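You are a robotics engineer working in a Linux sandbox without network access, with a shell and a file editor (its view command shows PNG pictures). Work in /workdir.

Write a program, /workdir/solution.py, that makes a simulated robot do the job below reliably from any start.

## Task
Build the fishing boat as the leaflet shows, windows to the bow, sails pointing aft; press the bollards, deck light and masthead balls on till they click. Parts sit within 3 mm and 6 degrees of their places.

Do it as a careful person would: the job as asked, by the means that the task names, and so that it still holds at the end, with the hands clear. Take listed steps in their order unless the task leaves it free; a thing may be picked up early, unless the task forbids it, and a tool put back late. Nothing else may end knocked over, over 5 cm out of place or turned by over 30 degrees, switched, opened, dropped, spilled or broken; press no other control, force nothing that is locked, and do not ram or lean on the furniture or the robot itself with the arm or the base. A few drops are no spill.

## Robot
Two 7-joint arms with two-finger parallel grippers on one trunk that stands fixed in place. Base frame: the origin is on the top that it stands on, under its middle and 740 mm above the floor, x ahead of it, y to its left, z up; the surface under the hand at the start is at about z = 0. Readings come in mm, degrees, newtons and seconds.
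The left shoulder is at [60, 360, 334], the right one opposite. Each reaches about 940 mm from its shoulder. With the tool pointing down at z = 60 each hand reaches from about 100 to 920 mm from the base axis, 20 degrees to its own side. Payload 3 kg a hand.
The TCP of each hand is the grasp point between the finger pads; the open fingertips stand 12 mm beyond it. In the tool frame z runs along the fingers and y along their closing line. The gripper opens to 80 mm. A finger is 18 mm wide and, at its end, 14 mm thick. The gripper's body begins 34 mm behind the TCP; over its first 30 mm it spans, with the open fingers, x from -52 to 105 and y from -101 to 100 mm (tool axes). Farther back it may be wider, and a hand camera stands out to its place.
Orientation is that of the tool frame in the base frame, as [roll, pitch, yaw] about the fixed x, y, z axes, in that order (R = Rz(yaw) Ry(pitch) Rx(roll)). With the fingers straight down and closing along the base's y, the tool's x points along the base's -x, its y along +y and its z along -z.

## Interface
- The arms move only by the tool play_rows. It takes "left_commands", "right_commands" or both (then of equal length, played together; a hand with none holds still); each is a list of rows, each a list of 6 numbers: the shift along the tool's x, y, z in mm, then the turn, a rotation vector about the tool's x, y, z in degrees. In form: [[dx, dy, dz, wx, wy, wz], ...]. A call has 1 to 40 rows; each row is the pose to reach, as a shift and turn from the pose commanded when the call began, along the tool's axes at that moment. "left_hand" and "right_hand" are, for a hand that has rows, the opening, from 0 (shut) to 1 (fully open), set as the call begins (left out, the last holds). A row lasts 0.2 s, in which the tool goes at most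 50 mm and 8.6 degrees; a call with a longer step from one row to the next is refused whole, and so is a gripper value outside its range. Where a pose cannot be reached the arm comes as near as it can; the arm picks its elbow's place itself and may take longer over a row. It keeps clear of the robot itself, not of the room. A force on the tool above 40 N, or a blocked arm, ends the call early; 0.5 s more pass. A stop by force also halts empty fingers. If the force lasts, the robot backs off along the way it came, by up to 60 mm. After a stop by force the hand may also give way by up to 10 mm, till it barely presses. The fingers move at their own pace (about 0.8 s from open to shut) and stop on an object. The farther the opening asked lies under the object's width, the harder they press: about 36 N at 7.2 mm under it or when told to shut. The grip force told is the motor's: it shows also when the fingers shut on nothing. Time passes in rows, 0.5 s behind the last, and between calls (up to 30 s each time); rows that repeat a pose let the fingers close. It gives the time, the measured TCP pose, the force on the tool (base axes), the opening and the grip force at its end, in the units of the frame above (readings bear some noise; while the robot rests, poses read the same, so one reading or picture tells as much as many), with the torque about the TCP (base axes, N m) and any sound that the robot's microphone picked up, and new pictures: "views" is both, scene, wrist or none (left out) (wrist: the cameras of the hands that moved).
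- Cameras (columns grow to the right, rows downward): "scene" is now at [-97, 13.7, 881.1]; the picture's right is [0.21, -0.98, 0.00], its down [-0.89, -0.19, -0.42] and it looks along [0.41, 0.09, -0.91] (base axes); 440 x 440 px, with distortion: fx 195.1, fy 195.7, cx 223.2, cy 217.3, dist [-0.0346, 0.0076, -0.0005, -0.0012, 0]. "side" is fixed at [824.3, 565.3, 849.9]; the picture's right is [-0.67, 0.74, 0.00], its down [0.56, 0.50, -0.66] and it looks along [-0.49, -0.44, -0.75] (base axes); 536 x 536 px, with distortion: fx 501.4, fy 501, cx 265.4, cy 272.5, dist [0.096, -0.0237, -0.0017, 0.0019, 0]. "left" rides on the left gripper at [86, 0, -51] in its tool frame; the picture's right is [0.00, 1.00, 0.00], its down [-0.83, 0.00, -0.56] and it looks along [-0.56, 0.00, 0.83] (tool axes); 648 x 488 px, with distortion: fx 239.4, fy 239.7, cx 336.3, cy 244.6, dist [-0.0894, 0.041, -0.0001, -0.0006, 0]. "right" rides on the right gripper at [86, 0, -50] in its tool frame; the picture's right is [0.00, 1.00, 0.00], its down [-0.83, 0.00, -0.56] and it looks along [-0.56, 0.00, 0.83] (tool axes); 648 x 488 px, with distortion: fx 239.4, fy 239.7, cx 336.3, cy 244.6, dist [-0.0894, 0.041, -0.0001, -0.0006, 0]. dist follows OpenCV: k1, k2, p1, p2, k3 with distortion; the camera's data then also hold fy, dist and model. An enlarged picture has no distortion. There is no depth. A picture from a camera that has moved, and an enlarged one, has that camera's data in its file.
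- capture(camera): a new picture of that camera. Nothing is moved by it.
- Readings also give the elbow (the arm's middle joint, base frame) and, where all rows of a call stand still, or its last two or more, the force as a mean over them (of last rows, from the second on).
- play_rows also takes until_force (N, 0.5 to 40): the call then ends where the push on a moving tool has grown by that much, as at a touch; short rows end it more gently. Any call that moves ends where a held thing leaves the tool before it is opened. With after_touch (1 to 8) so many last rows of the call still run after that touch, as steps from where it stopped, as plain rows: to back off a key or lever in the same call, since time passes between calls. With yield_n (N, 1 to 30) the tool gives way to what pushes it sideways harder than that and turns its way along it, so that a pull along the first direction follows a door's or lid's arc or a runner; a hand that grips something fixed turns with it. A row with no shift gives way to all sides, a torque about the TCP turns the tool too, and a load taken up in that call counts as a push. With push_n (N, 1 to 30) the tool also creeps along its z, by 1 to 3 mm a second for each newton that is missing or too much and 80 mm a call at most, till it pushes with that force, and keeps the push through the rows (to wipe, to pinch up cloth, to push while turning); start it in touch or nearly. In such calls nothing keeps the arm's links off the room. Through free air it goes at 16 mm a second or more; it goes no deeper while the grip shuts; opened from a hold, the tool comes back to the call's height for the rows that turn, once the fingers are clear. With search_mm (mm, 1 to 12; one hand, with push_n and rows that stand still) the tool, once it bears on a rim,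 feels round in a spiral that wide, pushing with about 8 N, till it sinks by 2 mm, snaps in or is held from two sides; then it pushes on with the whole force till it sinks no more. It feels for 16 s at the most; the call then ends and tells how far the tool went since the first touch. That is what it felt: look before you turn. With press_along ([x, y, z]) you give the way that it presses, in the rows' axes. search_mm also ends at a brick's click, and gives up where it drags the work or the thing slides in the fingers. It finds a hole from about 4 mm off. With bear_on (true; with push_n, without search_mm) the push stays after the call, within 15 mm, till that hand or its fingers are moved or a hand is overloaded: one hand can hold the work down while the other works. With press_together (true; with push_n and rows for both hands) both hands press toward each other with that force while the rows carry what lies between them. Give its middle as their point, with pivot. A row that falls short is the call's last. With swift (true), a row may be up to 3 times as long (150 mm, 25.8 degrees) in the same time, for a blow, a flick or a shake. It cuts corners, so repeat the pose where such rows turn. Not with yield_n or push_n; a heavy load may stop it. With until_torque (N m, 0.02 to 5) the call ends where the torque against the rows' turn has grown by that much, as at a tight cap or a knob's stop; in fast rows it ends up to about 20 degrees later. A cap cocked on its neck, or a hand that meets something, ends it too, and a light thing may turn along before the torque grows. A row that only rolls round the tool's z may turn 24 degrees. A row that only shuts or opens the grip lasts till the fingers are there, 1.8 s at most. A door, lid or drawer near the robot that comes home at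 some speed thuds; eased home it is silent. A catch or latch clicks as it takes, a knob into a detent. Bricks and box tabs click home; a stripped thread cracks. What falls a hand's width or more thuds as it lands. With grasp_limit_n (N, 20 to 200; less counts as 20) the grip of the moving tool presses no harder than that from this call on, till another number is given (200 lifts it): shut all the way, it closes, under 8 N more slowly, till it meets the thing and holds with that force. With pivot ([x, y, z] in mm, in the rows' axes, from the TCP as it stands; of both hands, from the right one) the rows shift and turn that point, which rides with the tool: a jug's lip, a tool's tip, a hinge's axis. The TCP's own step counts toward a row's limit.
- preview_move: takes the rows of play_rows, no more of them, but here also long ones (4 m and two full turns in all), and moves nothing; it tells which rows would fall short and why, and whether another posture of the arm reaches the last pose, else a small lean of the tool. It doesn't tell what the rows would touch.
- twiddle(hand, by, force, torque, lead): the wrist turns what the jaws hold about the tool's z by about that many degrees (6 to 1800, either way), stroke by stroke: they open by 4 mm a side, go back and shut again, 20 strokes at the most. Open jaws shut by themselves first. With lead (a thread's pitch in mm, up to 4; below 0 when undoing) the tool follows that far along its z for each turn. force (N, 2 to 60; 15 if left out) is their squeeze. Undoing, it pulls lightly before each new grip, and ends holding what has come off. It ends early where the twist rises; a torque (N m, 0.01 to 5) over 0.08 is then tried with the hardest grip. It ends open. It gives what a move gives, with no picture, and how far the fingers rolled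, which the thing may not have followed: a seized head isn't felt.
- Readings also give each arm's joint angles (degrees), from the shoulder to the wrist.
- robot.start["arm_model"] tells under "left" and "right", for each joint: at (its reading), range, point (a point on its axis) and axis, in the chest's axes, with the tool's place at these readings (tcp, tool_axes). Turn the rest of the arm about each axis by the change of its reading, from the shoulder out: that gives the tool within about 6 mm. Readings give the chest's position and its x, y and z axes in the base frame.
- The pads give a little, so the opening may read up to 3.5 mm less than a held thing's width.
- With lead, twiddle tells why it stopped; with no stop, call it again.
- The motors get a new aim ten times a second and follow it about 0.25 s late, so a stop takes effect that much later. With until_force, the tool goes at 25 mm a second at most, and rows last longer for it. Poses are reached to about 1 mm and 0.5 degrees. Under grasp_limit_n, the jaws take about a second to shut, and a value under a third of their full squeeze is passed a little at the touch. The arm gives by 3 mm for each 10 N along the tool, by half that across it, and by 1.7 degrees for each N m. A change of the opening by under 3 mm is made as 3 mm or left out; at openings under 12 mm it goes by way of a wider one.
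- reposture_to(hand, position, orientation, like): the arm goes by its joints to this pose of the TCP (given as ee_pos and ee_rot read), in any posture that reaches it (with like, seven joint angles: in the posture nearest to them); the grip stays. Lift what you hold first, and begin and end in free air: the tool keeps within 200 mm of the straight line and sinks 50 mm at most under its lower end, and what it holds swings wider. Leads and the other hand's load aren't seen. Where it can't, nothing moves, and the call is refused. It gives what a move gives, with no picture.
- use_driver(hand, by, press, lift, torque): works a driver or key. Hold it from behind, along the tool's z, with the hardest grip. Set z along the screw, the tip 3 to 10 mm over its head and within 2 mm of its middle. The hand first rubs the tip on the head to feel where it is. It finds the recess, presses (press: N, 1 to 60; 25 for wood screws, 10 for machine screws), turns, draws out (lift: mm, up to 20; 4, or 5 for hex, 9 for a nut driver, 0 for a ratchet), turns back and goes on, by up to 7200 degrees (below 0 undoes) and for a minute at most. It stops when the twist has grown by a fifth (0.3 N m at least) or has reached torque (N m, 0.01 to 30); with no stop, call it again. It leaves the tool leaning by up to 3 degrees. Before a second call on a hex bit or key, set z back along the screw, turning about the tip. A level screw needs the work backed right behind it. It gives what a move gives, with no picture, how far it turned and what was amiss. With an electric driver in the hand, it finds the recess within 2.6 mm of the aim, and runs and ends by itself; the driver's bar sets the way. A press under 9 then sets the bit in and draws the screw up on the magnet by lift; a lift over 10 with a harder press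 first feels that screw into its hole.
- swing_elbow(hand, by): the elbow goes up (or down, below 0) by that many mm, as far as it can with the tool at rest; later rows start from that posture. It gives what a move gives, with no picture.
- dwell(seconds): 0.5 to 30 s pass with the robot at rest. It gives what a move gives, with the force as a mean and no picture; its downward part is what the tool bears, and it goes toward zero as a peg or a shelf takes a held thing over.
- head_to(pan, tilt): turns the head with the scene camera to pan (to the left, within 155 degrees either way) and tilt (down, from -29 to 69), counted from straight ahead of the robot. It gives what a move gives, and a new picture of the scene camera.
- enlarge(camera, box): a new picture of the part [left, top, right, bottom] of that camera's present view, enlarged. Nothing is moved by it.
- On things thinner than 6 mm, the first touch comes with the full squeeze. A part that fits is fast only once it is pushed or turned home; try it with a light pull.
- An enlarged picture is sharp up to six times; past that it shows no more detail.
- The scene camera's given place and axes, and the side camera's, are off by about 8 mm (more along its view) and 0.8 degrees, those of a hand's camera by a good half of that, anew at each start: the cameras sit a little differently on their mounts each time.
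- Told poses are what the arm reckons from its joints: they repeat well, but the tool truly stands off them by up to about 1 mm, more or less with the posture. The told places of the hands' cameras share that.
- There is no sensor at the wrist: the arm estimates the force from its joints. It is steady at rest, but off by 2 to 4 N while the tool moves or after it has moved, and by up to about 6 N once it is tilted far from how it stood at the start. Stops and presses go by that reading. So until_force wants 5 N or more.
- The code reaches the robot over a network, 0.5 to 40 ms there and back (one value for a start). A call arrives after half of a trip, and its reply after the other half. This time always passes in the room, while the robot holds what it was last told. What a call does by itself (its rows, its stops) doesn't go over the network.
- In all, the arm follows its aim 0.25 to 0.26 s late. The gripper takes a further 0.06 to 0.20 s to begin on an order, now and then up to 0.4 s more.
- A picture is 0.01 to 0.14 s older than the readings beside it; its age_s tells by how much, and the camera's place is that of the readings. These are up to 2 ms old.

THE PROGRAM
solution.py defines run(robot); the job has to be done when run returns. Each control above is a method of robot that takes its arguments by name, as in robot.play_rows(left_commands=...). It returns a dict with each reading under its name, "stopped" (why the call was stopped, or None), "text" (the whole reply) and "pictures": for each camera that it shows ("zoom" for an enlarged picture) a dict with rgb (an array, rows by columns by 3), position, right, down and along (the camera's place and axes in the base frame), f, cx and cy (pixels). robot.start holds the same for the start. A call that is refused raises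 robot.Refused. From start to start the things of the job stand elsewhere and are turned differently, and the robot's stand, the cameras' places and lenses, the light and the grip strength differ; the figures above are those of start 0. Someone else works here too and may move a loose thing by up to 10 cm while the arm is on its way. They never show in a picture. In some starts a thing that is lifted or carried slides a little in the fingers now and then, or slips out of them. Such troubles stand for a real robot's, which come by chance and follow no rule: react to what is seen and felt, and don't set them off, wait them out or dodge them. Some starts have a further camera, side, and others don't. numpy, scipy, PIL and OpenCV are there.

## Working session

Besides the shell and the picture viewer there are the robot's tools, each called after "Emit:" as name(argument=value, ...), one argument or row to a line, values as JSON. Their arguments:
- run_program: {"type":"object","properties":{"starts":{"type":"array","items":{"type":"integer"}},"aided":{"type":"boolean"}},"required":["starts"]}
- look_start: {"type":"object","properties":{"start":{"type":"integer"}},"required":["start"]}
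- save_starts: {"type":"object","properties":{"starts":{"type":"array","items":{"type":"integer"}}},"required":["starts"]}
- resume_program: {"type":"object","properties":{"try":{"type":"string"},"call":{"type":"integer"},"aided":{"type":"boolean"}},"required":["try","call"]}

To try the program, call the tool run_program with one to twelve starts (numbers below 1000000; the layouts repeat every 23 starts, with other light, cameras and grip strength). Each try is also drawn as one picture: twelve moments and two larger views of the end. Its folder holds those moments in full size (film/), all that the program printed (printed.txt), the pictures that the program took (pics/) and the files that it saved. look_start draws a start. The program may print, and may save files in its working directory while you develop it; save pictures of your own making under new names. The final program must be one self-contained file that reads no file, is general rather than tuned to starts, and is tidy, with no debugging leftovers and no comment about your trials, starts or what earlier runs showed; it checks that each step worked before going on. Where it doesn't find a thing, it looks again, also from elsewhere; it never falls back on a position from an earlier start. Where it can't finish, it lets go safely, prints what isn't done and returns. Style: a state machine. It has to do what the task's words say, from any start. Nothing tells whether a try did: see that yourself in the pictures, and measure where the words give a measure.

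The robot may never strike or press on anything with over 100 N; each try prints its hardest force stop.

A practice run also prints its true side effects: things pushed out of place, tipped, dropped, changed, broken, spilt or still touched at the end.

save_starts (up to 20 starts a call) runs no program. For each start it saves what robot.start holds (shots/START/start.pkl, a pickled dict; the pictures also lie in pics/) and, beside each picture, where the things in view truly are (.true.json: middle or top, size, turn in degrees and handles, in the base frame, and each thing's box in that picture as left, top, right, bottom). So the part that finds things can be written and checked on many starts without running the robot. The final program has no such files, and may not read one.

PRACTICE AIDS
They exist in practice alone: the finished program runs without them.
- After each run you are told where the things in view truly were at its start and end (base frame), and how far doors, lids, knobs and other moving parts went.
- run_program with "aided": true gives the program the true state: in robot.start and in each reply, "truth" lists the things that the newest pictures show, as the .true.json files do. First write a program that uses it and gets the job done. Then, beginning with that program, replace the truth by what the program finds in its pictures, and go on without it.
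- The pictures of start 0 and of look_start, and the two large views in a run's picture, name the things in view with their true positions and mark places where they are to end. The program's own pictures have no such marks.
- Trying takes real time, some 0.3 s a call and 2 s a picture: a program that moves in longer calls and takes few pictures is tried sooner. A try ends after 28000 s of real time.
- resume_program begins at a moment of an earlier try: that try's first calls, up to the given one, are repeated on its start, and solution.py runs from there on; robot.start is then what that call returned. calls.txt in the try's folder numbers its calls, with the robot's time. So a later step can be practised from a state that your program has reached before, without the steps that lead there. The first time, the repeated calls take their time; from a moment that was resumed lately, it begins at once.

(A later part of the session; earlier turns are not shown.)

```bash
cd /workdir && python3 dev/tt.py 31_62 0 2100 "boat hull"; python3 dev/tt.py 31_62 655 675 "orange sail"; bash dev/seg.sh 31_62 104 112 | cut -c1-170 | head; grep -E "track: hull" runs/031_start62/log.txt | sed -E 's/ +/ /g; s/track: hull //; s/ lean.*//; s/True //' | sed -n 1,46p | tr '\n' ' '
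```

```text
31_62 0 boat hul [285, -10, 68] y-90 t0 | 1289 boat hul [288, -11, 68] y-89 t0
31_62 655 orange s [298, 346, 54] y-113 t1 | 662 orange s [298, 345, 130] y-113 t1 | 663 orange s [364, 152, 323] y-102 t23 | 664 orange s [285, -77, 510] y-90 t1 | 665 orange s [286, -77, 270] y-90 t1 | 667 orange s [285, -52, 270] y-90 t1 | 670 orange s [283, -71, 248] y-89 t1 | 672 orange s [283, -71, 244] y-89 t1
[104] measure_grip: [0, 0, 0, 0, 0, 0] share 0.55 0.55 part (311.78 154.39 112.12 | yaw -135.1 lean 0.1)
[104] == sight port bollard t=130
[106] measure_seat: (310.55 154.72 61.47 | yaw -90 lean 0) hull (284.44 -9.86 -0.54 | yaw -90 lean 0)
[106] == aim port bollard t=130
[107] r rows5 [-0.7 -1. 38.6 0.1 0 0 ] uf=14 -> [308.9, 155.7, 89.6] F [0.8, -1.7, 1.0] w 13.6 37.0
[107] BLOCKED something is in the way over the port bollard's place
[107] == recover port bollard t=133
[108] r rows4 [ 0.1 0.1 -39.4 0 0. 0 ] -> [309.3, 155.5, 129.4] F [-0.2, -0.3, 0.1] w 13.6 37.0
[108] == search port bollard t=135
[108] == plan port bollard t=135
[17] (284.19 -9.11 0.00 | yaw -90.1 [39] (284.19 -9.11 0.00 | yaw -90.1 [45] (284.19 -9.11 0.00 | yaw -90.1 [75] (284.19 -9.11 0.00 | yaw -90.1 [95] (284.38 -9.18 -0.46 | yaw -90.0 [105] (284.38 -9.18 -0.46 | yaw -90.0 [111] (284.44 -9.86 -0.54 | yaw -90.0 [143] (284.29 -9.40 -0.44 | yaw -90.0 [178] (284.34 -9.70 -0.28 | yaw -90.2 [195] (289.57 -9.57 -0.17 | yaw -90.1 [206] (284.80 -9.60 -0.17 | yaw -90.0 [220] (284.85 -9.14 -0.12 | yaw -90.0 [233] (284.85 -9.14 -0.12 | yaw -90.0 [259] (285.18 -9.45 -0.04 | yaw -90.1 [277] (285.57 -9.32 -0.12 | yaw -90.2 [288] (285.57 -9.32 -0.12 | yaw -90.2 [302] (289.38 -9.09 -0.01 | yaw -89.7 [313] (283.68 -6.16 -0.01 | yaw -90.4 [326] (284.18 -6.46 -0.02 | yaw -90.3 [341] (284.29 -6.77 0.07 | yaw -90.1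 [364] (284.37 -7.04 0.21 | yaw -90.1 [367] (284.37 -7.04 0.21 | yaw -90.1 [370] (284.37 -7.04 0.21 | yaw -90.1 [374] (284.37 -7.04 0.21 | yaw -90.1 [378] (281.73 -11.56 0.21 | yaw -90.2 [383] (281.73 -11.56 0.21 | yaw -90.2 [386] (281.73 -11.56 0.21 | yaw -90.2 [392] (281.73 -11.56 0.21 | yaw -90.2 [396] (281.73 -11.56 0.21 | yaw -90.2 [400] (281.73 -11.56 0.21 | yaw -90.2 [405] (281.73 -11.56 0.21 | yaw -90.2 [410] (281.73 -11.56 0.21 | yaw -90.2 [415] (281.73 -11.56 0.21 | yaw -90.2 [417] (283.29 -8.52 0.21 | yaw -89.5 [422] (283.29 -8.52 0.21 | yaw -89.5 [424] (283.29 -8.52 0.21 | yaw -89.5 [429] (283.29 -8.52 0.21 | yaw -89.5 [433] (283.29 -8.52 0.21 | yaw -89.5 [437] (283.29 -8.52 0.21 | yaw -89.5 [439] (283.29 -8.52 0.21 | yaw -89.5 [441] (283.29 -8.52 0.21 | yaw -89.5 [444] (283.29 -8.52 0.21 | yaw -89.5 [447] (283.29 -8.52 0.21 | yaw -89.5 [452] (283.29 -8.52 0.21 | yaw -89.5 [481] (283.29 -8.52 0.21 | yaw -89.5 [493] (283.29 -8.52 0.21 | yaw -89.5 
```

```bash
cd /workdir && cat > dev/k1.py <<'E'
# k1.py RUNS: yaws of the calibration views; hull errors seen by each hand in measure_seat
exec(open('/workdir/dev/ev.py').read())
import re
for run in runs(*A):
    C={c[0]:c for c in calls_of(run)}; out={'left':[],'right':[]}
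    try: L=looks(run)
    except Exception: continue
    for e in L:
        if e['state']=='calibrate' and 'wide' in e['caller'] and 'scan' not in e['caller']:
            p=C[e['call']][3]['pictures'][e['by']]; out[e['by']].append(round(math.degrees(math.atan2(p['right'][1],p['right'][0]))))
    by={e['call']:e['by'] for e in L}; err={'left':[],'right':[]}
    for l in open(rundir(run)+'/log.txt'):
        m=re.match(r'\[(\d+)\]\s+measure_seat.*hull \((\S+) (\S+) ',l)
        if m:
            n=int(m[1]); t=[t for c in C.values() if c[0]<=n and isinstance(c[3],dict) for t in c[3].get('truth') or [] if t['name']=='boat hull'][-1]
            y=math.radians(t['yaw']); c=np.array(t['centre'][:2])-0.9*np.array([math.cos(y),math.sin(y)])
            err[by[n]].append(np.hypot(float(m[2])-c[0],float(m[3])-c[1]))
    _print(run,*(f"{h[0]}{out[h]} max {max(err[h],default=0):.1f}" for h in out))
E
python3 dev/k1.py 29 30 31
```

```text
29_0 l[90, -10, -150] max 0.7 r[110, -170, -30] max 1.0
29_1 l[70, -10, -130] max 2.5 r[90, -170, -30] max 1.5
29_11 l[70, -10, -150] max 0.9 r[90, -150, -30] max 4.3
29_2 l[90, -10, -150] max 1.3 r[110, 170, -30] max 3.0
29_21 l[90, -30, -150] max 3.5 r[90, -170, -30] max 2.7
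29_3 l[90, -10, -150] max 1.2 r[90, -150, -30] max 1.7
29_4 l[70, -10, -150] max 1.8 r[110, -170, -30] max 2.9
29_5 l[90, -10, -130] max 0.4 r[110, -170, -30] max 0.9
29_6 l[90, -10, -150] max 1.7 r[110, -150, -30] max 1.0
29_7 l[90, -10, -150] max 5.0 r[90, -150, -30] max 4.2
29_8 l[90, -10, -150] max 2.1 r[110, 170, -30] max 4.4
29_9 l[70, -10, -150] max 1.0 r[130, -170, -30] max 2.6
30_10 l[70, -30, -150] max 0.5 r[110, -170, -50] max 1.3
30_12 l[70, -10, -150] max 1.8 r[110, -170, -30] max 2.9
30_13 l[90, -30, -150] max 1.4 r[110, -170, -30] max 0.8
30_14 l[70, -10, -150] max 0.7 r[90, -150, -30, 90, -150, -30, 90, -150, -30, 90, -150, -30, 90, -150, -30, 90, -150, -30, 90, -150, -30, 90, -150, -30, 90, -150, -30, 90, -150, -30] max 0.9
30_15 l[70, -10, -150] max 1.1 r[130, -170, -30] max 0.9
30_16 l[90, -30, -150] max 1.6 r[90, -170, -30] max 2.5
30_17 l[90, -10, -150] max 1.0 r[110, 170, -30] max 0.6
30_18 l[70, -10, -150] max 3.5 r[90, 170, -30] max 2.1
30_19 l[90, -30, -150] max 0.7 r[90, -150, -30] max 5.4
30_20 l[90, -30, -150] max 1.6 r[90, -170, -30] max 1.1
30_22 l[90, -10, -150] max 2.0 r[110, -170, -70] max 1.5
30_3 l[90, -10, -150] max 1.3 r[90, -150, -30] max 1.7
31_48 l[90, -10, -150] max 1.9 r[110, -150, -30] max 1.7
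31_49 l[90, -10, -150] max 1.9 r[110, -170, -30] max 2.2
31_53 l[90, -10, -150] max 1.6 r[110, -170, -30] max 1.1
31_56 l[70, -30, -150] max 1.6 r[110, -170, -50] max 1.3
31_59 l[90, -10, -150] max 1.3 r[110, -170, -30] max 1.7
31_60 l[70, -10, -150] max 1.1 r[90, -150, -30] max 1.6
31_61 l[70, -10, -150] max 0.8 r[110, -170, -30] max 3.0
31_62 l[90, -30, -150] max 1.2 r[90, -170, -30] max 7.4
31_63 l[90, -10, -150] max 1.6 r[90, -150, -30] max 1.2
31_64 l[70, -10, -150] max 1.5 r[90, 170, -30] max 1.2
31_68 l[90, 90, 30, -150] max 0.7 r[110, -170, -90] max 0.9
31_69 l[90, -10, -150] max 1.2 r[110, -170, -30] max 0.8
```

```bash
cd /workdir && bash dev/seg.sh 31_63 585 1280 "transfer: (ASIDE|left|right)|BLOCK|find_again|measure_fitted|== take|== set_as|== let_go|== look_round" | sed -E 's/ q \[.*//; s/\(pick[^)]*\)//' | cut -c1-130 | awk '!seen[substr($0,index($0,"]"),22) int(substr($1,2)/25)]++' | head -70; python3 dev/tt.py 31_63 590 940 "orange sail" "white sail"
```

```text
[586] == let_go mast collar t=684
[589] measure_fitted: 1 cover 0.54 share 0.72 off [-0.16, -0.31, 0.18] [0.1, -0.1, 0]
[589] transfer: right cost 19.2  w52/64 grip [-17.5 2.6 79.1] tilt 40 slant 40/40
[596] find_again: (204.33 331.53 11.92 | yaw -104.0 lean 1.2)
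[596] == take orange sail t=696
[602] BLOCKED a part slipped out of the right hand
[606] measure_fitted: 1 cover 0.61 share 0.27 off [-24.63, -36.78, -89.0] [-0.8, -3.2, 53.5]
[630] measure_fitted: 1 cover 0.66 share 0.22 off [-26.21, -36.24, -88.96] [-0.8, -3.2, 56.0]
[652] measure_fitted: 1 cover 0.44 share 0.14 off [-29.79, -34.53, -89.0] [2.4, -3.2, 8.1]
[675] measure_fitted: 1 cover 0.33 share 0.43 off [-0.03, -0.49, 0.01] [0.4, -2.4, 20.5]
[702] measure_fitted: 1 cover 0.46 share 0.19 off [-29.4, -38.01, -89.0] [2.2, -3.3, 1.4]
[725] measure_fitted: 1 cover 0.02 share 0.31 off [-1.07, -0.52, -0.03] [-1.6, -2.6, 6.9]
[728] == look_round orange sail t=860
[732] BLOCKED the hull, the rack or the leaflet is not to be seen
[752] measure_fitted: 1 cover 0.61 share 0.20 off [-24.89, -35.78, -89.02] [-1.1, -3.7, -114.8]
[781] measure_fitted: 1 cover 0.12 share 0.37 off [-0.02, 0.15, -0.01] [-0.4, -1.4, -27.0]
[793] BLOCKED a part is nowhere to be seen
[805] measure_fitted: 1 cover 0.63 share 0.16 off [-27.48, -37.56, -89.01] [2.2, -3.3, 3.8]
[826] measure_fitted: 1 cover 0.91 share 0.32 off [-26.3, -37.3, -88.98] [0.3, -3.3, 0.7]
[832] transfer: right cost 17.5  w52/64 grip [-17.4 2.6 79. ] tilt 41 slant 40/41
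[838] find_again: (195.07 354.98 12.26 | yaw -113.1 lean 2.4)
[838] == take orange sail t=1001
[844] BLOCKED a part slipped out of the right hand
[854] measure_fitted: 1 cover 0.52 share 0.22 off [-27.6, -35.0, -89.0] [-1.3, -1.0, -105.1]
[888] measure_fitted: 1 cover 0.23 share 0.25 off [-28.16, -37.44, -88.99] [2.3, -1.0, 17.1]
[921] BLOCKED no way to bring the orange sail to its place
[921] transfer: left cost 19.8  w40/52 grip [-11.5 3.1 68.6] tilt 50 slant 50/50
[928] find_again: (243.38 485.08 12.00 | yaw -112.7 lean 0.8)
[928] == take white sail t=1099
[934] BLOCKED a part slipped out of the left hand
[937] measure_fitted: 1 cover 0.00 share 0.11 off [95.44, -32.28, -85.0] [1.8, -1.6, -10]
[955] measure_fitted: 1 cover 0.10 share 0.25 off [-2.01, -0.34, 0] [0, -0.3, 8.1]
[982] measure_fitted: 1 cover 0.25 share 0.29 off [0.18, 2.52, 0.01] [-1.2, 0, -37.9]
[1001] measure_fitted: 1 cover 0.30 share 0.29 off [1.83, -2.65, -0.01] [1.1, -1.1, -149.0]
[1030] measure_fitted: 1 cover 0.09 share 0.25 off [-2.15, -1.36, 0] [1.2, 0.2, -49.3]
[1051] measure_fitted: 1 cover 0.27 share 0.43 off [-0.68, -2.5, 0.02] [-0.6, -1.6, 25.6]
[1084] measure_fitted: 1 cover 0.01 share 0.11 off [92.99, -35.16, -84.99] [-2.2, -3.3, -4.0]
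[1099] BLOCKED a part is nowhere to be seen
[1105] measure_fitted: 1 cover 0.00 share 0.13 off [94.42, -38.33, -85.0] [-0.2, -2.4, -15.5]
[1125] measure_fitted: 1 cover 0.08 share 0.30 off [-2.51, -0.3, -0.02] [2.0, 0.6, 5.9]
[1150] measure_fitted: 1 cover 0.28 share 0.39 off [-1.34, 2.11, 0.01] [-1.1, 0, -35.2]
[1162] BLOCKED the right arm stopped on its way: stopped (right hand): the held thing left the tool; the commanded pose is now the
[1179] measure_fitted: 1 cover 0.00 share 0.17 off [97.59, -36.83, -85.01] [5.2, 1.8, 156.3]
[1204] measure_fitted: 1 cover 0.23 share 0.46 off [0.04, 0.5, -0.01] [2.1, -0.1, 168.2]
[1233] measure_fitted: 1 cover 0.01 share 0.16 off [92.7, -34.68, -85.02] [-1.8, -1.8, 24.7]
[1243] BLOCKED the left arm stopped on its way: stopped (left hand): the held thing left the tool; the commanded pose is now the m
[1263] transfer: left cost 12.9  w40/52 grip [-10.7 6.9 66. ] tilt 90 slant 0/90
[1270] find_again: (386.36 -123.68 7.97 | yaw 77.4 lean 90)
[1270] == take white sail t=1538
[1276] BLOCKED the grip missed the part
[1277] transfer: left cost 12.1  w40/52 grip [-10.7 6.9 66. ] tilt 90 slant 0/90
31_63 867 orange s [312, 339, 181] y-128 t30 | 871 orange s [222, 192, 345] y122 t60 | 872 orange s [218, 174, 224] y122 t60 | 879 orange s [192, 63, 223] y62 t60 | 883 orange s [379, -230, 506] y133 t42 | 884 orange s [286, -389, 620] y154 t42 | 884 white sa [253, 507, 47] y-113 t2 | 908 orange s [433, 10, 386] y-158 t44 | 909 orange s [266, 193, 210] y-132 t45 | 922 orange s [437, -228, 529] y178 t43 | 934 white sa [263, 516, 48] y-122 t1 | 935 white sa [277, 501, 229] y-80 t22 | 936 orange s [287, -389, 620] y154 t42 | 940 white sa [287, 451, 228] y-80 t22
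```

```bash
cd /workdir && bash dev/seg.sh 31_63 589 603 "rows|transfer|triang" | cut -c1-150; bash dev/seg.sh 31_63 843 845 "rows" | cut -c1-150;  bash dev/seg.sh 31_63 933 935 "rows" | cut -c1-150; python3 dev/tt.py 31_63 596 606 "orange sail"; echo; grep -h -E "transfer: (ASIDE )?.*w(52/64|40/52|5[0-9]/)" runs/02[6-9]_*/log.txt runs/030_*/log.txt | grep -E "grip \[ ?-1[0-9]" | wc -l; cat > dev/k2.py <<'E'
# k2.py RUNS: outcomes of the grips on sails and masts: planned width, tilt, widths after shutting and lifting
import sys,glob,re
for a in sys.argv[1:]:
  for f in sorted(glob.glob(f'/workdir/runs/{int(a):03d}_*/log.txt')):
    T=None; L=open(f).read().split('\n'); first=True
    for i,l in enumerate(L):
        if '== plan' in l: first=True
        m=re.search(r'transfer: (ASIDE \w+ \w+ )?(left|right).* w(\d+)/(\d+) grip (\[[^]]*\]).* tilt (\d+) slant (\d+)',l)
        if m and first: T=m; first=False
        if re.search('== take .*sail',l) and T and T[3]!='16':
            ws=[re.search(r' w (\S+)',x)[1] for x in L[i:i+14] if 'rows' in x][2:4]
            print(f.split('/')[3][1:].replace('start',''),l.split()[0],l.split()[3],'w',T[3],re.sub(' +',' ',T[5]),'tilt',T[6],'slant',T[7],ws)
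E
python3 dev/k2.py 24 25 26 27 28 29 30 31 | head -50
```

```text
[589] transfer: right cost 19.2 (pick 15.6 place 2.4) w52/64 grip [-17.5 2.6 79.1] tilt 40 slant 40/40 q [ 69. 46. 0 78. 43. 68. -117.] -> [ 73. -8. -
[594] r rows1 [0. 0 0. 0 0. 0.] right_hand=0.8 -> [211.1, 347.9, 166.4] F [-0.7, -1.5, 0] w 63.8 0
[597] r rows4 [26.8 -1.8 30.9 -0.9 -0.5 0.3] uf=10 -> [211.8, 349.1, 125.5] F [0.1, -1.3, -1.8] w 63.8 0
[598] triangulate: 2 (204.24 331.40 12.00 | yaw -104.0 lean 1.3) [71.2, 17.05, 88.87]
[599] r rows7 [22.7 -0.9 26.5 -0.1 -0.2 0.3] uf=10 -> [212.5, 349.7, 90.5] F [-0.8, -2.3, -1.5] w 63.8 0.1
[600] triangulate: 3 (204.22 331.44 11.95 | yaw -104.1 lean 1.2) [48.85, 18.15, 62.15]
[601] r rows1 [0. 0 0. 0 0. 0.] right_hand=0 -> [212.6, 350.8, 93.8] F [-1.9, -5.8, 4.8] w 50.9 29.3
[602] r rows7 [-47.4 0.3 -55.1 0 0. 0 ] uf=14 -> [212.3, 350, 104.9] F [-1.6, -0.9, -1.3] w 2.6 0.1 stopped in row 2 (right hand): the held thing left
[843] r rows1 [0. 0 0. 0 0. 0.] right_hand=0 -> [205.4, 373.9, 95.1] F [-2.3, -5.3, 8.6] w 49.7 29.7
[844] r rows6 [-46.9 -1.4 -53.6 0 0. 0 ] uf=14 -> [205.9, 374.2, 100.5] F [-1.6, -3.3, -1.6] w 14.9 29.9 stopped in row 1 (right hand): the held thing
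[933] l rows1 [0. 0 0. 0 0. 0.] left_hand=0 -> [251.6, 496.2, 81.6] F [-2.2, 0.7, -1.1] w 38.4 29.0
[934] l rows7 [ 56.6 -1.1 -47.3 0 0. 0 ] uf=14 -> [251.3, 496.2, 94.2] F [-2.4, 0, -1.8] w 14.5 30.2 stopped in row 2 (left hand): the held thing left
31_63 596 orange s [214, 366, 54] y-105 t1 | 602 orange s [210, 389, 54] y-113 t2

12
30_16 [657] white w 40 [-10.5 8.9 63.7] tilt 84 slant 6 ['15.0', '61.9']
30_16 [700] white w 40 [-10.6 8.1 67. ] tilt 75 slant 15 ['0.0', '51.8']
30_18 [674] white w 15 [ 0. 0. 14.] tilt 0 slant 0 ['14.1', '14.1']
31_62 [1971] orange w 52 [-16.9 -8.2 77. ] tilt 75 slant 15 ['23.9', '63.9']
31_62 [1987] orange w 52 [-16.9 -8.2 77. ] tilt 75 slant 15 ['14.6', '63.5']
31_62 [2010] orange w 52 [-16.9 -8.2 77. ] tilt 75 slant 15 ['14.9', '63.5']
31_62 [2030] orange w 52 [-16.9 -8.2 77. ] tilt 75 slant 15 ['14.9', '63.9']
31_63 [596] orange w 52 [-17.5 2.6 79.1] tilt 40 slant 40 ['50.9', '2.6']
31_63 [838] orange w 52 [-17.4 2.6 79. ] tilt 41 slant 40 ['49.7', '14.9']
31_63 [928] white w 40 [-11.5 3.1 68.6] tilt 50 slant 50 ['38.4', '14.5']
31_63 [1270] white w 40 [-10.7 6.9 66. ] tilt 90 slant 0 ['14.8', '51.8']
31_63 [1284] white w 40 [-10.7 6.9 66. ] tilt 90 slant 0 ['14.8', '51.8']
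31_63 [1298] white w 40 [-10.7 6.9 66. ] tilt 90 slant 0 ['14.6', '51.7']
31_63 [1312] white w 40 [-10.7 6.9 66. ] tilt 90 slant 0 ['14.6', '51.6']
31_63 [1326] white w 40 [-10.7 6.9 66. ] tilt 90 slant 0 ['14.8', '51.8']
31_63 [1341] white w 40 [-10.7 6.9 66. ] tilt 90 slant 0 ['14.6', '51.6']
31_64 [620] white w 72 [11.3 5.3 36. ] tilt 90 slant 11 ['79.6']
31_64 [629] white w 72 [11. 5.2 36. ] tilt 90 slant 9 ['71.5', '71.5']
31_64 [649] white w 40 [-10.6 8.1 67. ] tilt 75 slant 15 ['14.9', '51.8']
31_64 [664] white w 40 [-10.6 8.1 67. ] tilt 75 slant 15 ['14.6', '51.7']
31_64 [683] white w 40 [-10.7 6.9 66. ] tilt 90 slant 0 ['14.9', '51.8']
31_64 [698] white w 40 [-10.7 6.9 66. ] tilt 90 slant 0 ['14.6', '51.7']
31_64 [713] white w 40 [-10.7 6.9 66. ] tilt 90 slant 0 ['15.0', '52.0']
31_64 [728] white w 72 [ 0.6 5.7 36. ] tilt 90 slant 1 ['71.8', '71.8']
31_64 [744] white w 40 [-10.6 8.1 67. ] tilt 75 slant 15 ['14.5', '51.5']
31_64 [759] white w 40 [-10.6 8.1 67. ] tilt 75 slant 15 ['14.5', '51.5']
```

```bash
cd /workdir && bash dev/seg.sh 31_56 270 345 "transfer|BLOCK|find_again|measure_|triang|rows|identify" | sed -E 's/ q \[.*//; s/\(pick[^)]*\)//' | cut -c1-150 | head -48; python3 dev/tt.py 31_56 270 345 "cabin roof"
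```

```text
[270] measure_grip: [0, 0, 0, 0, 0.1, -0.1] share 0.81 0.81 part (284.94 -67.39 139.15 | yaw -90.1 lean 0.3)
[271] l rows5 [0. 0 7.1 0 0. 0 ] uf=7 -> [284.9, -68.1, 164.2] F [-0.3, 0.2, 0.1] w 45.6 29.5
[272] l rows11 [ 0.2 0.1 43.5 0 0. 0 ] uf=7 -> [284.3, -67.3, 120.2] F [0.9, 5.1, 2.3] w 45.6 30.8
[273] l rows1 [0. 0 0. 0 0. 0.] left_hand=0.66 -> [284.3, -67.3, 120.1] F [0, 0.6, 0.7] w 52.6 0.1
[274] l rows7 [ -0.4 -0.1 -73.8 0 0. 0 ] -> [284.4, -68.7, 194.0] F [1.2, -0.5, -0.2] w 52.6 0.1
[275] measure_fitted: 1 cover 0.92 share 0.46 off [-0.06, -0.19, -0.15] [0.1, 0.1, -0.3]
[275] transfer: NONE
[275] transfer: ASIDE cabin roof left cost 19.4  w46/67 grip [0 19.6 15.1][0, 1, 0, 8, 0, 22] tilt 19 slant 19/19
[275] transfer: right cost 8.4  w58/70 grip [ 0 0. 13.6] tilt 0 slant 0/0
[279] l rows1 [0. 0 0. 0 0. 0.] left_hand=0.83 -> [85.1, -205.1, 90] F [1.0, -1.0, 0.9] w 66.7 0.1
[281] find_again: (89.08 -232.92 0.00 | yaw 13.7 lean 0)
[282] l rows4 [ 8.7 1.5 39.6 -0.1 -0.1 -0.2] uf=10 -> [86.3, -210.1, 49.6] F [1.9, -0.9, 1.0] w 66.7 0
[283] triangulate: 2 (89.27 -232.68 0.22 | yaw 13.7 lean 0) [-3.95, 7.05, 53.88]
[284] l rows7 [ 8.2 -0.1 33.7 0 -0.1 -0.2] uf=10 -> [85.2, -212.9, 15.2] F [0.8, 1.0, 0.2] w 66.7 0
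[285] triangulate: 3 (89.30 -232.64 0.26 | yaw 13.7 lean 0) [-12.83, 7.18, 20.45]
[286] l rows1 [0. 0 0. 0 0. 0.] left_hand=0 -> [88.9, -212.2, 14.8] F [7.0, 5.0, 1.1] w 47.6 29.3
[287] l rows7 [-16.8 0.2 -74.2 0 0. 0 ] -> [86.9, -204.4, 90.5] F [2.0, 0.5, -1.4] w 45.2 29.3
[288] l rows16 [ 16.5 -0.9 73.9 -7.7 -0.2 -21.6] uf=10 -> [85.6, -207.0, 50.2] F [2.9, 4.3, -0.7] w 45.2 29.9 stopped in row 10 (left hand): the force
[289] l rows1 [0. 0 0. 0 0. 0.] left_hand=0.83 -> [85.7, -206.8, 50.3] F [1.0, -0.6, 0.6] w 66.3 0.1
[290] l rows4 [ -8.9 0.1 -39.3 0 0. 0 ] -> [85.2, -204.3, 91.0] F [1.5, -1.3, -0.8] w 66.3 0.1
[290] BLOCKED the part didn't come free
[290] transfer: NONE
[290] transfer: ASIDE cabin roof left cost 17.3  w46/67 grip [ 0 19.6 15.1][0, 1, 0, 8, 0, 22] tilt 19 slant 19/19
[290] transfer: right cost 7.7  w58/70 grip [ 0 0. 13.6] tilt 0 slant 0/0
[292] l rows1 [0. 0 0. 0 0. 0.] left_hand=0.83 -> [86.6, -205.5, 90.8] F [1.0, -0.6, 1.2] w 66.3 0
[294] find_again: (87.10 -230.25 0.00 | yaw 6.7 lean 0)
[295] l rows4 [12.2 0.4 39.3 2.5 0.2 6.6] uf=10 -> [86.7, -206.1, 49.3] F [0.8, 0.2, -0.4] w 66.3 0
[296] triangulate: 2 (87.57 -229.65 0.54 | yaw 6.8 lean 0) [-4.69, 7.6, 53.71]
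[297] l rows7 [ 7.5 0.4 33.6 -0.2 0 -0.1] uf=10 -> [86.3, -210.5, 15.2] F [1.2, -0.3, 0.3] w 66.3 0.1
[298] triangulate: 3 (87.53 -229.82 0.35 | yaw 6.8 lean 0) [-11.91, 6.84, 20.27]
[299] l rows1 [0. 0 0. 0 0. 0.] left_hand=0 -> [86.3, -210.4, 15.0] F [1.2, -0.3, 0.4] w 44.9 30
[300] l rows7 [-16.7 -0.2 -74.8 0 0. 0 ] -> [88.6, -201.8, 91.4] F [2.2, 0.2, -1.1] w 44.9 29.6
[305] measure_grip: [6.5, -0.1, -0.2, -0.1, 15.5, 0] share 0.09 0.65 part (391.38 -412.71 71.08 | yaw 30.3 lean 15.4)
[307] l rows14 [22.1 0.3 65. 0 0 -0.1] uf=8 -> [360.8, -390.9, 22.1] F [1.9, -0.7, 2.6] w 44.9 30
[308] l rows6 [ 2.8 -0.8 7.3 0 0. 0.1] uf=6 -> [359.7, -391.6, 14.8] F [1.1, -0.8, 2.9] w 44.9 29.8
[309] l rows1 [0. 0 0. 0 0. 0.] left_hand=0.66 -> [359.4, -390.5, 14.7] F [-0.2, -1.7, 4.0] w 52.6 0
[310] l rows7 [-25.1 0 -72. 0 0. 0 ] -> [359.4, -390.6, 89.9] F [1.5, 0.1, 0.3] w 53.0 0
[310] transfer: right cost 8.5  w58/70 grip [ 1. 0 14.8] tilt 15 slant 15/15
[315] r rows1 [0. 0 0. 0 0. 0.] right_hand=0.88 -> [361.0, -410, 90] F [-0.2, -0.3, 1.4] w 69.8 0.1
[317] identify: [ 356.4 -446. 12. ] r24
[317] transfer: NONE
[317] transfer: NONE
[317] transfer: ASIDE deck light right cost 20.3  w16/29 grip [-7.2 0 11.3][0, 0, 0, -3, 0, 0] tilt 86 slant 5/4
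[317] transfer: right cost 3.8  w16/28 grip [-5.6 0 13. ] tilt 90 slant 0/90
[322] r rows1 [0. 0 0. 0 0. 0.] right_hand=0.36 -> [246.7, -494.4, 90] F [-0.8, -0.6, 0.3] w 28.5 0.1
[324] find_again: (253.48 -483.31 8.00 | yaw -131.5 lean 90)
[325] r rows4 [ 1.5 -1.8 39.6 -0.1 0.1 -3.6] uf=10 -> [247.1, -492.9, 50.4] F [0.4, 0, 0.3] w 28.5 0.1
[326] triangulate: 2 (253.68 -482.74 7.26 | yaw -126.9 lean 90) [-9.35, -1.35, 43.43]
31_56 270 cabin ro [90, -233, 8] y14 t0 | 286 cabin ro [89, -238, 8] y3 t0 | 287 cabin ro [82, -230, 77] y-10 t13 | 288 cabin ro [87, -233, 42] y2 t2 | 289 cabin ro [88, -230, 8] y7 t0 | 299 cabin ro [78, -240, 8] y-17 t1 | 300 cabin ro [80, -230, 74] y-17 t22 | 301 cabin ro [204, -220, 105] y-34 t37 | 302 cabin ro [390, -380, 117] y21 t25 | 303 cabin ro [395, -419, 133] y30 t22 | 304 cabin ro [395, -419, 74] y30 t22 | 306 cabin ro [360, -420, 74] y0 t22 | 307 cabin ro [361, -422, 11] y0 t8 | 308 cabin ro [360, -422, 8] y0 t0
```

```bash
cd /workdir && python3 - <<'E'
import json,numpy as np
for l in open('/workdir/runs/031_start56/snaps.jsonl'):
    d=json.loads(l)
    if 300<d['call']<345: print(d['call'],np.round(np.array(d['things']['cabin roof'][0])[:3,2:].T,1).tolist())
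E
bash dev/seg.sh 31_68 20 30 | cut -c1-150 | head -12;  bash dev/seg.sh 31_68 40 700 "survey|make_room|ASIDE fore|BLOCK" | sed -E 's/ q \[.*//; s/\(pick[^)]*\)//' | cut -c1-150 | uniq -f1 | head -14;  bash dev/seg.sh 31_68 622 644 "transfer|BLOCK|find_again|measure_|triang|rows|identify" | cut -c1-200 | head -12; grep -E "^ +\[(635|644|653|663|676)\]" runs/031_start68/log.txt | cut -c90-400
```

```text
305 [[0.1, -0.2, 1.0], [391.4, -412.7, 71.1]]
310 [[0.0, 0.0, 1.0], [360.0, -410.0, 0.0]]
317 [[0.0, 0.0, -1.0], [359.5, -425.6, 15.0]]
342 [[0.0, 0.0, -1.0], [359.5, -425.6, 15.0]]
342 [[0.0, 0.0, -1.0], [359.5, -425.6, 15.0]]
[20] identify: [ 160.5 -306.4 12. ] r13
[21] identify: [ 306.6 -107.9 12. ] r10
[21] == calibrate winch drum t=16
[28] BLOCKED no free way for the left arm
[28] == recover winch drum t=32
[28] == look_round winch drum t=32
[84] == survey winch drum t=106
[84] transfer: ASIDE fore masthead ball right cost 30.2  w15/80 grip [ 5.7 0 16.9][-3, -26, -4, 7, 0, -8] tilt 50 slant 50/50
[84] transfer: ASIDE fore masthead ball right cost 38.7  w15/80 grip [ 5.5 0 17.5][-6, -22, -8, 16, 1, -17] tilt 51 slant 51/51
[84] transfer: ASIDE fore masthead ball right cost 29.7  w15/74 grip [ 4.7 0 16.9][0, -24, 0, -2, 0, -1] tilt 51 slant 51/51
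[84] transfer: ASIDE fore masthead ball right cost 34.5  w15/80 grip [ 5.2 0 16.2][3, -27, 4, -9, 0, 6] tilt 49 slant 49/49
[84] == make_room winch drum t=106
[98] == survey winch drum t=160
[98] transfer: ASIDE fore masthead ball right cost 38.5  w15/80 grip [ 3.7 0 15.4][3, -28, 3, -6, 0, 6] tilt 49 slant 49/49
[98] transfer: ASIDE fore masthead ball right cost 39.2  w15/57 grip [ 5.4 0 18.5][0, -15, 0, -2, 0, 0] tilt 52 slant 52/52
[624] transfer: ASIDE fore masthead ball right cost 39.4  w15/69 grip [ 3.4 0 17.5][-2, -19, -2, 4, 0, -7] tilt 53 slant 53/53
[635] BLOCKED the fingers didn't get round the part
[636] transfer: ASIDE fore masthead ball right cost 29.3  w15/80 grip [ 4.9 0 17.1][1, -27, 1, -4, 0, 0] tilt 51 slant 51/51
[644] BLOCKED the fingers didn't get round the part
[645] transfer: ASIDE fore masthead ball right cost 37.0  w15/80 grip [-3.2 0 17.7][-1, -28, -1, 1, 0, -3] tilt 53 slant 53/53
[624] measure_fitted: 2 cover 0.97 share 0.77 off [0.53, 0.32, -0.05] [-0.1, -2.5, -0.3]
[624] transfer: NONE
[624] transfer: ASIDE fore masthead ball right cost 39.4 (pick 36.1 place 3.2) w15/69 grip [ 3.4 0 17.5][-2, -19, -2, 4, 0, -7] tilt 53 slant 53/53 q [ 21. 2. 6. 167. -7. 64. 
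[624] transfer: left cost 5.5 (pick 1.5 place 2.6) w15/27 grip [ 0 0. 14.] tilt 0 slant 0/0 q [ 61. 44. 2. 89. -2. 46. -57.] -> [-14. 12. 90. 130. -16. 51. -3.] z 206 idle 0
[630] r rows1 [0. 0 0. 0 0. 0.] right_hand=0.86 -> [191.4, -311.7, 92.5] F [2.6, -1.0, -0.2] w 68.6 0.1
[632] find_again: (159.37 -310.03 0.00 | yaw 0 lean 0)
[633] r rows4 [-25.1 -2.4 33. 0.1 -0.1 0.1] uf=10 -> [182.8, -318.3, 52.2] F [3.5, 0.1, 1.3] w 68.6 0.1
[634] triangulate: 2 (159.35 -310.03 0.10 | yaw 30 lean 0) [-34.23, 17.68, 43.08]
[635] r rows8 [-21.5 -1.3 29.1 0.1 -0.2 0.1] uf=10 -> [180.3, -320.1, 42.6] F [3.0, -0.3, 0.9] w 68.6 0.1 right hand out of reach, approached as far as the arm can: row 3 (row
[635] BLOCKED the fingers didn't get round the part
[636] r rows5 [ 31.1 1.9 -41.3 0 0. 0 ] -> [191.3, -312.2, 92.4] F [3.5, -0.9, -1.2] w 68.6 0
[636] transfer: NONE
42.6] F [3.0, -0.3, 0.9] w 68.6 0.1 right hand out of reach, approached as far as the arm can: row 3 (row 3: the arm would meet the robot's body; short by 3.0 mm and 0.0 degrees)
46.0] F [2.4, -0.9, 3.0] w 79.6 0.1 right hand out of reach, approached as far as the arm can: row 2 (row 2: the arm would meet the robot's body; short by 3.0 mm and 0.0 degrees)
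38.0] F [3.3, -0.5, 0.6] w 79.6 0.0 right hand out of reach, approached as far as the arm can: row 5 (row 5: the arm would meet the robot's body; short by 7.0 mm and 0.0 degrees)
40.5] F [3.6, -0.6, 0.9] w 79.6 0.0 right hand out of reach, approached as far as the arm can: row 3 (row 3: the arm would meet the robot's body; short by 3.0 mm and 0.0 degrees)
35.5] F [0.5, -1.5, -0.8] w 80.0 0.1 left hand out of reach, approached as far as the arm can: row 5 (row 5: the arm would meet the robot's body; short by 5.0 mm and 0.0 degrees)
```

```bash
cd /workdir && for d in runs/*_start22 runs/*_start45; do [ -f $d/printed.txt ] && echo $d $(grep -E "^left|Not done" $d/printed.txt | cut -c1-200); done; grep -E "ball \(" runs/030_start22/log.txt | head -2; cat src/f_world.py | sed -n 1,175p
```

```text
runs/030_start22 left 1 real 1748 | 8 [888] plan: no way to bring the fore masthead ball to its place; [888] plan: no way to bring the fore masthead ball to its place; [888] plan: no way to bring the fore masthead bal
[21]   examine: fore masthead ball (159.38 -310.20 0.00 | yaw -0.0 lean 0.0) cover 0.90 share 0.85 0.0s
[67]   examine: fore masthead ball (219.43 283.04 0.00 | yaw 0.0 lean 0.0) cover 0.90 share 0.90 0.0s

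# ---------------------------------------------------------------- what stands in the arms' way

TRAVEL_ROOM = 20.0                                      # kept free round a travelling arm
LEVERS = np.array([11, 11, 8, 9, 4, 4, 1.8])            # about how many mm a degree of each joint moves the hand


@dataclass(eq=False)
class Thing:
    """Something in the scene. `local` is its pose on its parent, or None while its place is unknown."""

    kind: Kind
    local: np.ndarray = None
    parent: "Thing" = None
    evidence: float = 0.0       # how many edge points bore out its pose

    @property
    def shape(self):
        return self.kind.shape

    @property
    def pose(self):
        if self.parent is None or self.local is None:
            return self.local
        return None if self.parent.pose is None else self.parent.pose @ self.local

    def put(self, pose, parent=None):
        self.local, self.parent = pose if parent is None else inverse(parent.pose) @ pose, parent


def fixture(solids, pose=np.eye(4)):
    return Thing(Kind(Shape(plain=solids, grain=5)), pose)


def separation(a, a_radii, b, b_radii):
    """The least gaps (n) between two sets of spheres whose centres are (n, i, 3) and (n or 1, j, 3)."""
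    squares = np.sum(a ** 2, -1)[:, :, None] + np.sum(b ** 2, -1)[:, None] - 2 * a @ b.transpose(0, 2, 1)
    return (np.sqrt(np.maximum(squares, 0)) - a_radii[:, None] - b_radii).min((1, 2))


class World:
    """The robot, the room and the things on the table, as far as they are known."""

    def __init__(self, start):
        self.arms = [Arm(name, start) for name in ("right", "left")]
        self.postures, self.openings = {}, {}
        self.trails = {arm: [] for arm in self.arms}     # postures that each arm has lately passed through
        self.refused = {arm: [] for arm in self.arms}    # postures that have proved to be of no use
        head = np.asarray(start["pictures"]["scene"]["position"], float)
        post = np.linspace(circle(22, 100, count=12), circle(40, head[2], head[0], head[1], count=12), 4)
        base = [lathe([(74, 0), (70, 70), (58, 140)]), block(165, 194, 0, 20, -72), block(150, 150, 0, 85, -55)]
        self.fixtures = [*(fixture(base, frame(arm.shoulder * [1, 1, 0])) for arm in self.arms),
                         fixture([lathe([(53, 0), (53, 36), (36, 86)]), block(168, 58, 85, 103, -11), post[:3]])]
        # What the robot takes for its own body, as upright rods with round ends: x, y, radius, bottom, top.
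        rods = np.array([(0, 0, 74, 78, 78), (-50, 0, 74, 78, 78), (0, 0, 66, 138, 138), (0, 0, 55, 138, 205)])
        self.body = [(0, 0, 8, 0, 600), *(rod + [*arm.shoulder[:2], 0, 0, 0] for arm in self.arms for rod in rods)]
        self.head = fixture([post[2:], block(160, 160, head[2] - 80, head[2] + 80, head[0], head[1])])
        self.hull, self.rack, self.leaflet = Thing(HULL), Thing(RACK), Thing(LEAFLET)
        self.parts = {step: Thing(step.kind, frame(step.racked), self.rack) if step.racked else Thing(step.kind)
                      for step in STEPS}
        self.clutter = []
        self.table = np.array([[-100.0, -600.0], [750.0, 600.0]])    # its near right and far left corners
        self.unknown = 230.0                                         # things not yet seen may stand this high

    @property
    def complete(self):
        """Whether the place of every part is known."""
        return all(part.pose is not None for part in self.parts.values())

    def things(self, skip=()):
        every = [self.head, *self.fixtures, *self.clutter, self.hull, self.rack, self.leaflet, *self.parts.values()]
        return [thing for thing in every if thing not in skip and thing.pose is not None]

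    def riders(self, thing):
        """The thing and all that it carries."""
        return [thing, *(rider for part in self.parts.values() if part.parent is thing for rider in self.riders(part))]

    def seat(self, step):
        """Where a step's part is to sit: on the hull, or on the part that carries it."""
        if step.on is None:
            return self.hull.pose @ frame(step.seat)
        return self.parts[step.on].pose @ frame(np.subtract(step.seat, step.on.seat))

    def other(self, arm):
        return self.arms[1 - self.arms.index(arm)]

    def on_table(self, points, inset=0.0):
        return np.all((points[..., :2] > self.table[0] + inset) & (points[..., :2] < self.table[1] - inset), -1)

    def screens(self, skip=()):
        """The things as (shape, pose)."""
        return [(thing.shape, thing.pose) for thing in self.things([self.head, *skip])]

    @contextlib.contextmanager
    def supposing(self, places):
        """For a while, has the parts stand elsewhere: places is {part: (pose, parent)}."""
        before = {part: (part.local, part.parent) for part in places}
        for part, place in places.items():
            part.put(*place)
        try:
            yield
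        finally:
            for part in places:
                part.local, part.parent = before[part]

    def beads(self, arm, with_hand=True):
        """An arm as it stands, as a screen."""
        spheres = arm.spheres[(arm.spheres["jaw"] == 0) & (with_hand | (arm.spheres["link"] < TOOL - 1))]
        return Beads(arm.centres(self.postures[arm], spheres)[0], spheres["radius"]), np.eye(4)

    def clearance(self, points, reach, skip=()):
        """The distance from each point to the nearest thing, up to the reach."""
        found = np.array(np.broadcast_to(reach, len(points)), float)
        around = (points - found[:, None]).T.copy(), (points + found[:, None]).T.copy()
        lowest, highest = around[0].min(1, initial=np.inf), around[1].max(1, initial=-np.inf)
        for thing in self.things(skip):
            pose, shape = thing.pose, thing.shape
            middle, half = carry(pose, shape.middle), np.abs(pose[:3, :3]) @ (shape.high - shape.middle)
            if np.all((lowest < middle + half) & (highest > middle - half)):
                near = np.all((around[0] < (middle + half)[:, None]) & (around[1] > (middle - half)[:, None]), 0)
                found[near] = np.minimum(found[near], shape.distance(carry(inverse(pose), points[near])))
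        return found

    def room(self, centres, spheres, skip=(), enough=TRAVEL_ROOM):
        """The least gap that each set of spheres has to spare, up to `enough`; below 0 it is too near to something."""
        need = spheres["radius"] + spheres["room"]
        x, y, z = np.moveaxis(centres, -1, 0)
        reach = np.tile(need + enough, len(centres))
        free = self.clearance(centres.reshape(-1, 3), reach, skip).reshape(z.shape)
        room = np.min([free, z - self.unknown, self.table[1, 0] - x, self.table[1, 1] - y], 0) - need
        for rod_x, rod_y, radius, bottom, top in self.body:
            apart = np.sqrt((x - rod_x) ** 2 + (y - rod_y) ** 2 + (z - np.clip(z, bottom, top)) ** 2) - radius
            room = np.minimum(room, apart - spheres["radius"] - spheres["berth"])
        return room.min(1, initial=enough)

    def arm_room(self, arm, q, spheres, skip=(), idle=None):
        """The room that the spheres have in each posture, the other arm as it stands or in the posture `idle`."""
        link, radii, shy = spheres["link"], spheres["radius"], spheres["radius"] + spheres["berth"]
        centres = arm.centres(q, spheres)
        other = self.other(arm)
        beside = other.centres(self.postures[other] if idle is None else idle, other.bulk)
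        big = (radii > 6) | (spheres["room"] == 0)
        room = np.minimum(self.room(centres[:, link > 1], spheres[link > 1], skip),
                          separation(centres[:, big], shy[big], beside, other.bulk["radius"] + 6))
        upper, fore, hand = link < 3, link == 4, big & (link == TOOL)
        wrist = big & (link > 3) & ((link > 4) | (spheres["at"][:, 2] > -100))
        folds = np.min([(self.table[1, 1] - centres[:, link < 2, 1] - (radii + spheres["room"])[link < 2]).min(1),
                        separation(centres[:, wrist], shy[wrist], centres[:, upper], radii[upper] + 4),
                        separation(centres[:, hand], radii[hand], centres[:, fore], radii[fore] - 4)], 0)
        return np.where(folds < 0, np.minimum(folds, room), room)

    def forget_refusals(self):
        self.refused = {arm: [] for arm in self.arms}

    def untried(self, arm, q, apart):
        """Which postures lie that many degrees from all that have proved to be of no use."""
        return np.all(np.abs(q[:, None] - np.reshape(self.refused[arm], (-1, 7))).max(2) > apart, 1)


class Router:
    """Finds an arm's way to a posture, straight in the joints from stop to stop.

    It grows a tree of postures from either end till the two meet, and makes do with less room as it goes on.
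    """

    STRIDE = 22.0       # mm between the postures that are checked

    def __init__(self, world, arm, goal, spheres, skip=()):
        self.world, self.arm, self.spheres, self.skip = world, arm, spheres, skip
        self.ends = np.array([world.postures[arm], goal])
        self.tools = np.array([arm.tool(q) for q in self.ends])
        self.end_room = world.arm_room(arm, self.ends, spheres, skip)
        self.trees = [[[q]] for q in self.ends]     # for each end, the ways that lead away from it
        self.patience = 1.0                         # falls to 0, where the arm barely gets through
        self.random = np.random.default_rng(0)
```

```bash
cd /workdir && sed -n 1,75p src/e_arm.py
```

```text
# ---------------------------------------------------------------- the arms' kinematics

UPPER_ARM = np.array([82.5, 0.0, 316.0])
FOREARM = np.array([-82.5, 0.0, 384.0])
WRIST_TO_TOOL = np.array([-88.0, 0.0, 207.0])
FINGERS_DOWN = np.diag([-1.0, 1.0, -1.0])
CAMERA_MOUNT = frame([86, 0, -51], rotation=spin([0, -34, 0]) @ spin([0, 0, 90]))
TOOL = 6
FINGERTIP = 12.0

# A sphere that rides on a link. It has to keep `room` from things, and the robot keeps it a `berth` from itself.
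# `jaw` tells which way the gripper's opening moves it.
SPHERE = np.dtype([("link", int), ("at", float, 3), ("radius", float), ("room", float), ("berth", float),
                   ("jaw", float)])
# The right arm as rods of spheres: link, the rod's two ends in that link's axes, radius, room, berth.
ARM_RODS = [
    (0, (0, 0, -190), (0, 0, -120), 60, 0, 34), (0, (0, -10, -80), (0, -78, 0), 58, 0, 34),
    (1, (0, 78, 0), (0, 10, 80), 58, 0, 34), (1, (0, 0, 120), (0, 0, 190), 58, 8, 34),
    (2, (0, 0, 215), (35, 20, 270), 58, 10, 36), (2, (82, 20, 316), (82, 62, 316), 56, 10, 36),
    (3, (0, -20, 0), (0, -62, 0), 56, 10, 36), (3, (-40, -25, 45), (-82, 0, 100), 58, 10, 36),
    (4, (0, 0, -250), (0, 10, -210), 58, 10, 36), (4, (0, 50, -185), (0, 55, -175), 45, 10, 36),
    (4, (0, 76, -150), (0, 94, -45), 34, 10, 36), (4, (0, 45, 0), (0, 82, 0), 50, 10, 36),
    (5, (0, 0, 0), (-45, 0, 0), 50, 8, 36), (5, (-88, 0, -42), (-88, 0, 25), 47, 8, 36),
    (6, (0, 0, -145), (0, 0, -130), 46, 6, 34),
    *((6, (12 * x, 45 * y, -127), (9 * x, 66 * y, -123), 24, 4, 34) for x in (1, -1) for y in (1, -1)),
    (6, (0, -80, -98), (0, 80, -98), 23, 3, 35), (6, (0, -81, -76), (0, 81, -76), 23, 3, 35),
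    (6, (0, -82, -55), (0, 82, -55), 21, 2, 35), (6, (-10, -93, -42), (-10, 93, -42), 8, 2, 35),
    (6, (10, -93, -42), (10, 93, -42), 8, 2, 35), (6, (-42, -10, -50), (-42, 10, -50), 12, 1, 33),
    (6, (-40, 0, -60), (-40, 0, -72), 18, 1, 33), (6, (35, 0, -97), (72, 0, -70), 10, 4, 26),
    (6, (87, -4, -55), (87, 4, -55), 21, 4, 26),
]
# One finger's spheres: x, y from the pad's face, z, radius.
FINGER_SPHERES = ([(x, y, z, 3) for x in (-6, 0, 6) for y in (3, 11) for z in (-3, 3, 9)]
                  + [(x, y, z, 6.5) for x in (-4, 4) for y, z in ((12, -9), (16, -16), (19, -23), (19, -30))])
SPHERES = np.array(
    [(link, centre, radius, room, berth, 0) for link, a, b, radius, room, berth in ARM_RODS
     for centre in np.linspace(a, b, 1 + math.ceil(math.dist(a, b) / (0.9 * radius)))]
    + [(TOOL, (x, jaw * y, z), radius, 1, 35, jaw) for jaw in (1, -1) for x, y, z, radius in FINGER_SPHERES], SPHERE)
HAND = SPHERES[SPHERES["link"] == TOOL]


def hand_centres(poses, openings):
    """Where the hand's spheres are (n, spheres, 3) at the tool poses."""
    at = np.tile(HAND["at"], (len(poses), 1, 1))
    at[..., 1] += np.multiply.outer(openings, HAND["jaw"]) / 2
    return at @ poses[:, :3, :3].transpose(0, 2, 1) + poses[:, None, :3, 3]


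def finger_shape():
    """One finger as its camera sees it, the pad's face at y = 0."""
    side = [(8.8, -5.1), (8.8, 8.7), (7.9, 10.8), (5.8, 11.7)]
    outline = side + [(-x, z) for x, z in side[::-1]]
    stem = np.array([rectangle(18, 7.3, -5.1, 0, 11.9), rectangle(21, 13.7, -22.4, 0, 18.9),
                     rectangle(21, 13.7, -35, 0, 18.9)])
    return Shape([plate(outline, 0, 9.5)], plain=[plate(outline, 9.5, 14.3), stem], step=0.5)


FINGER = finger_shape()
PALM = Shape(plain=[block(40, 202, -120, -34)])


def finger_poses(opening):
    return [frame(yaw=yaw) @ frame([0, opening / 2, 0]) for yaw in (0, 180)]


def rotations(axis, degrees):
    """Rotation matrices about the y (1) or z (2) axis for an array of angles."""
    radians = np.radians(degrees)
    out = np.zeros(radians.shape + (3, 3))
    a, b = (axis + 1) % 3, (axis + 2) % 3
    out[..., axis, axis] = 1
    out[..., a, a] = out[..., b, b] = np.cos(radians)
    out[..., b, a], out[..., a, b] = np.sin(radians), -np.sin(radians)
    return out
```

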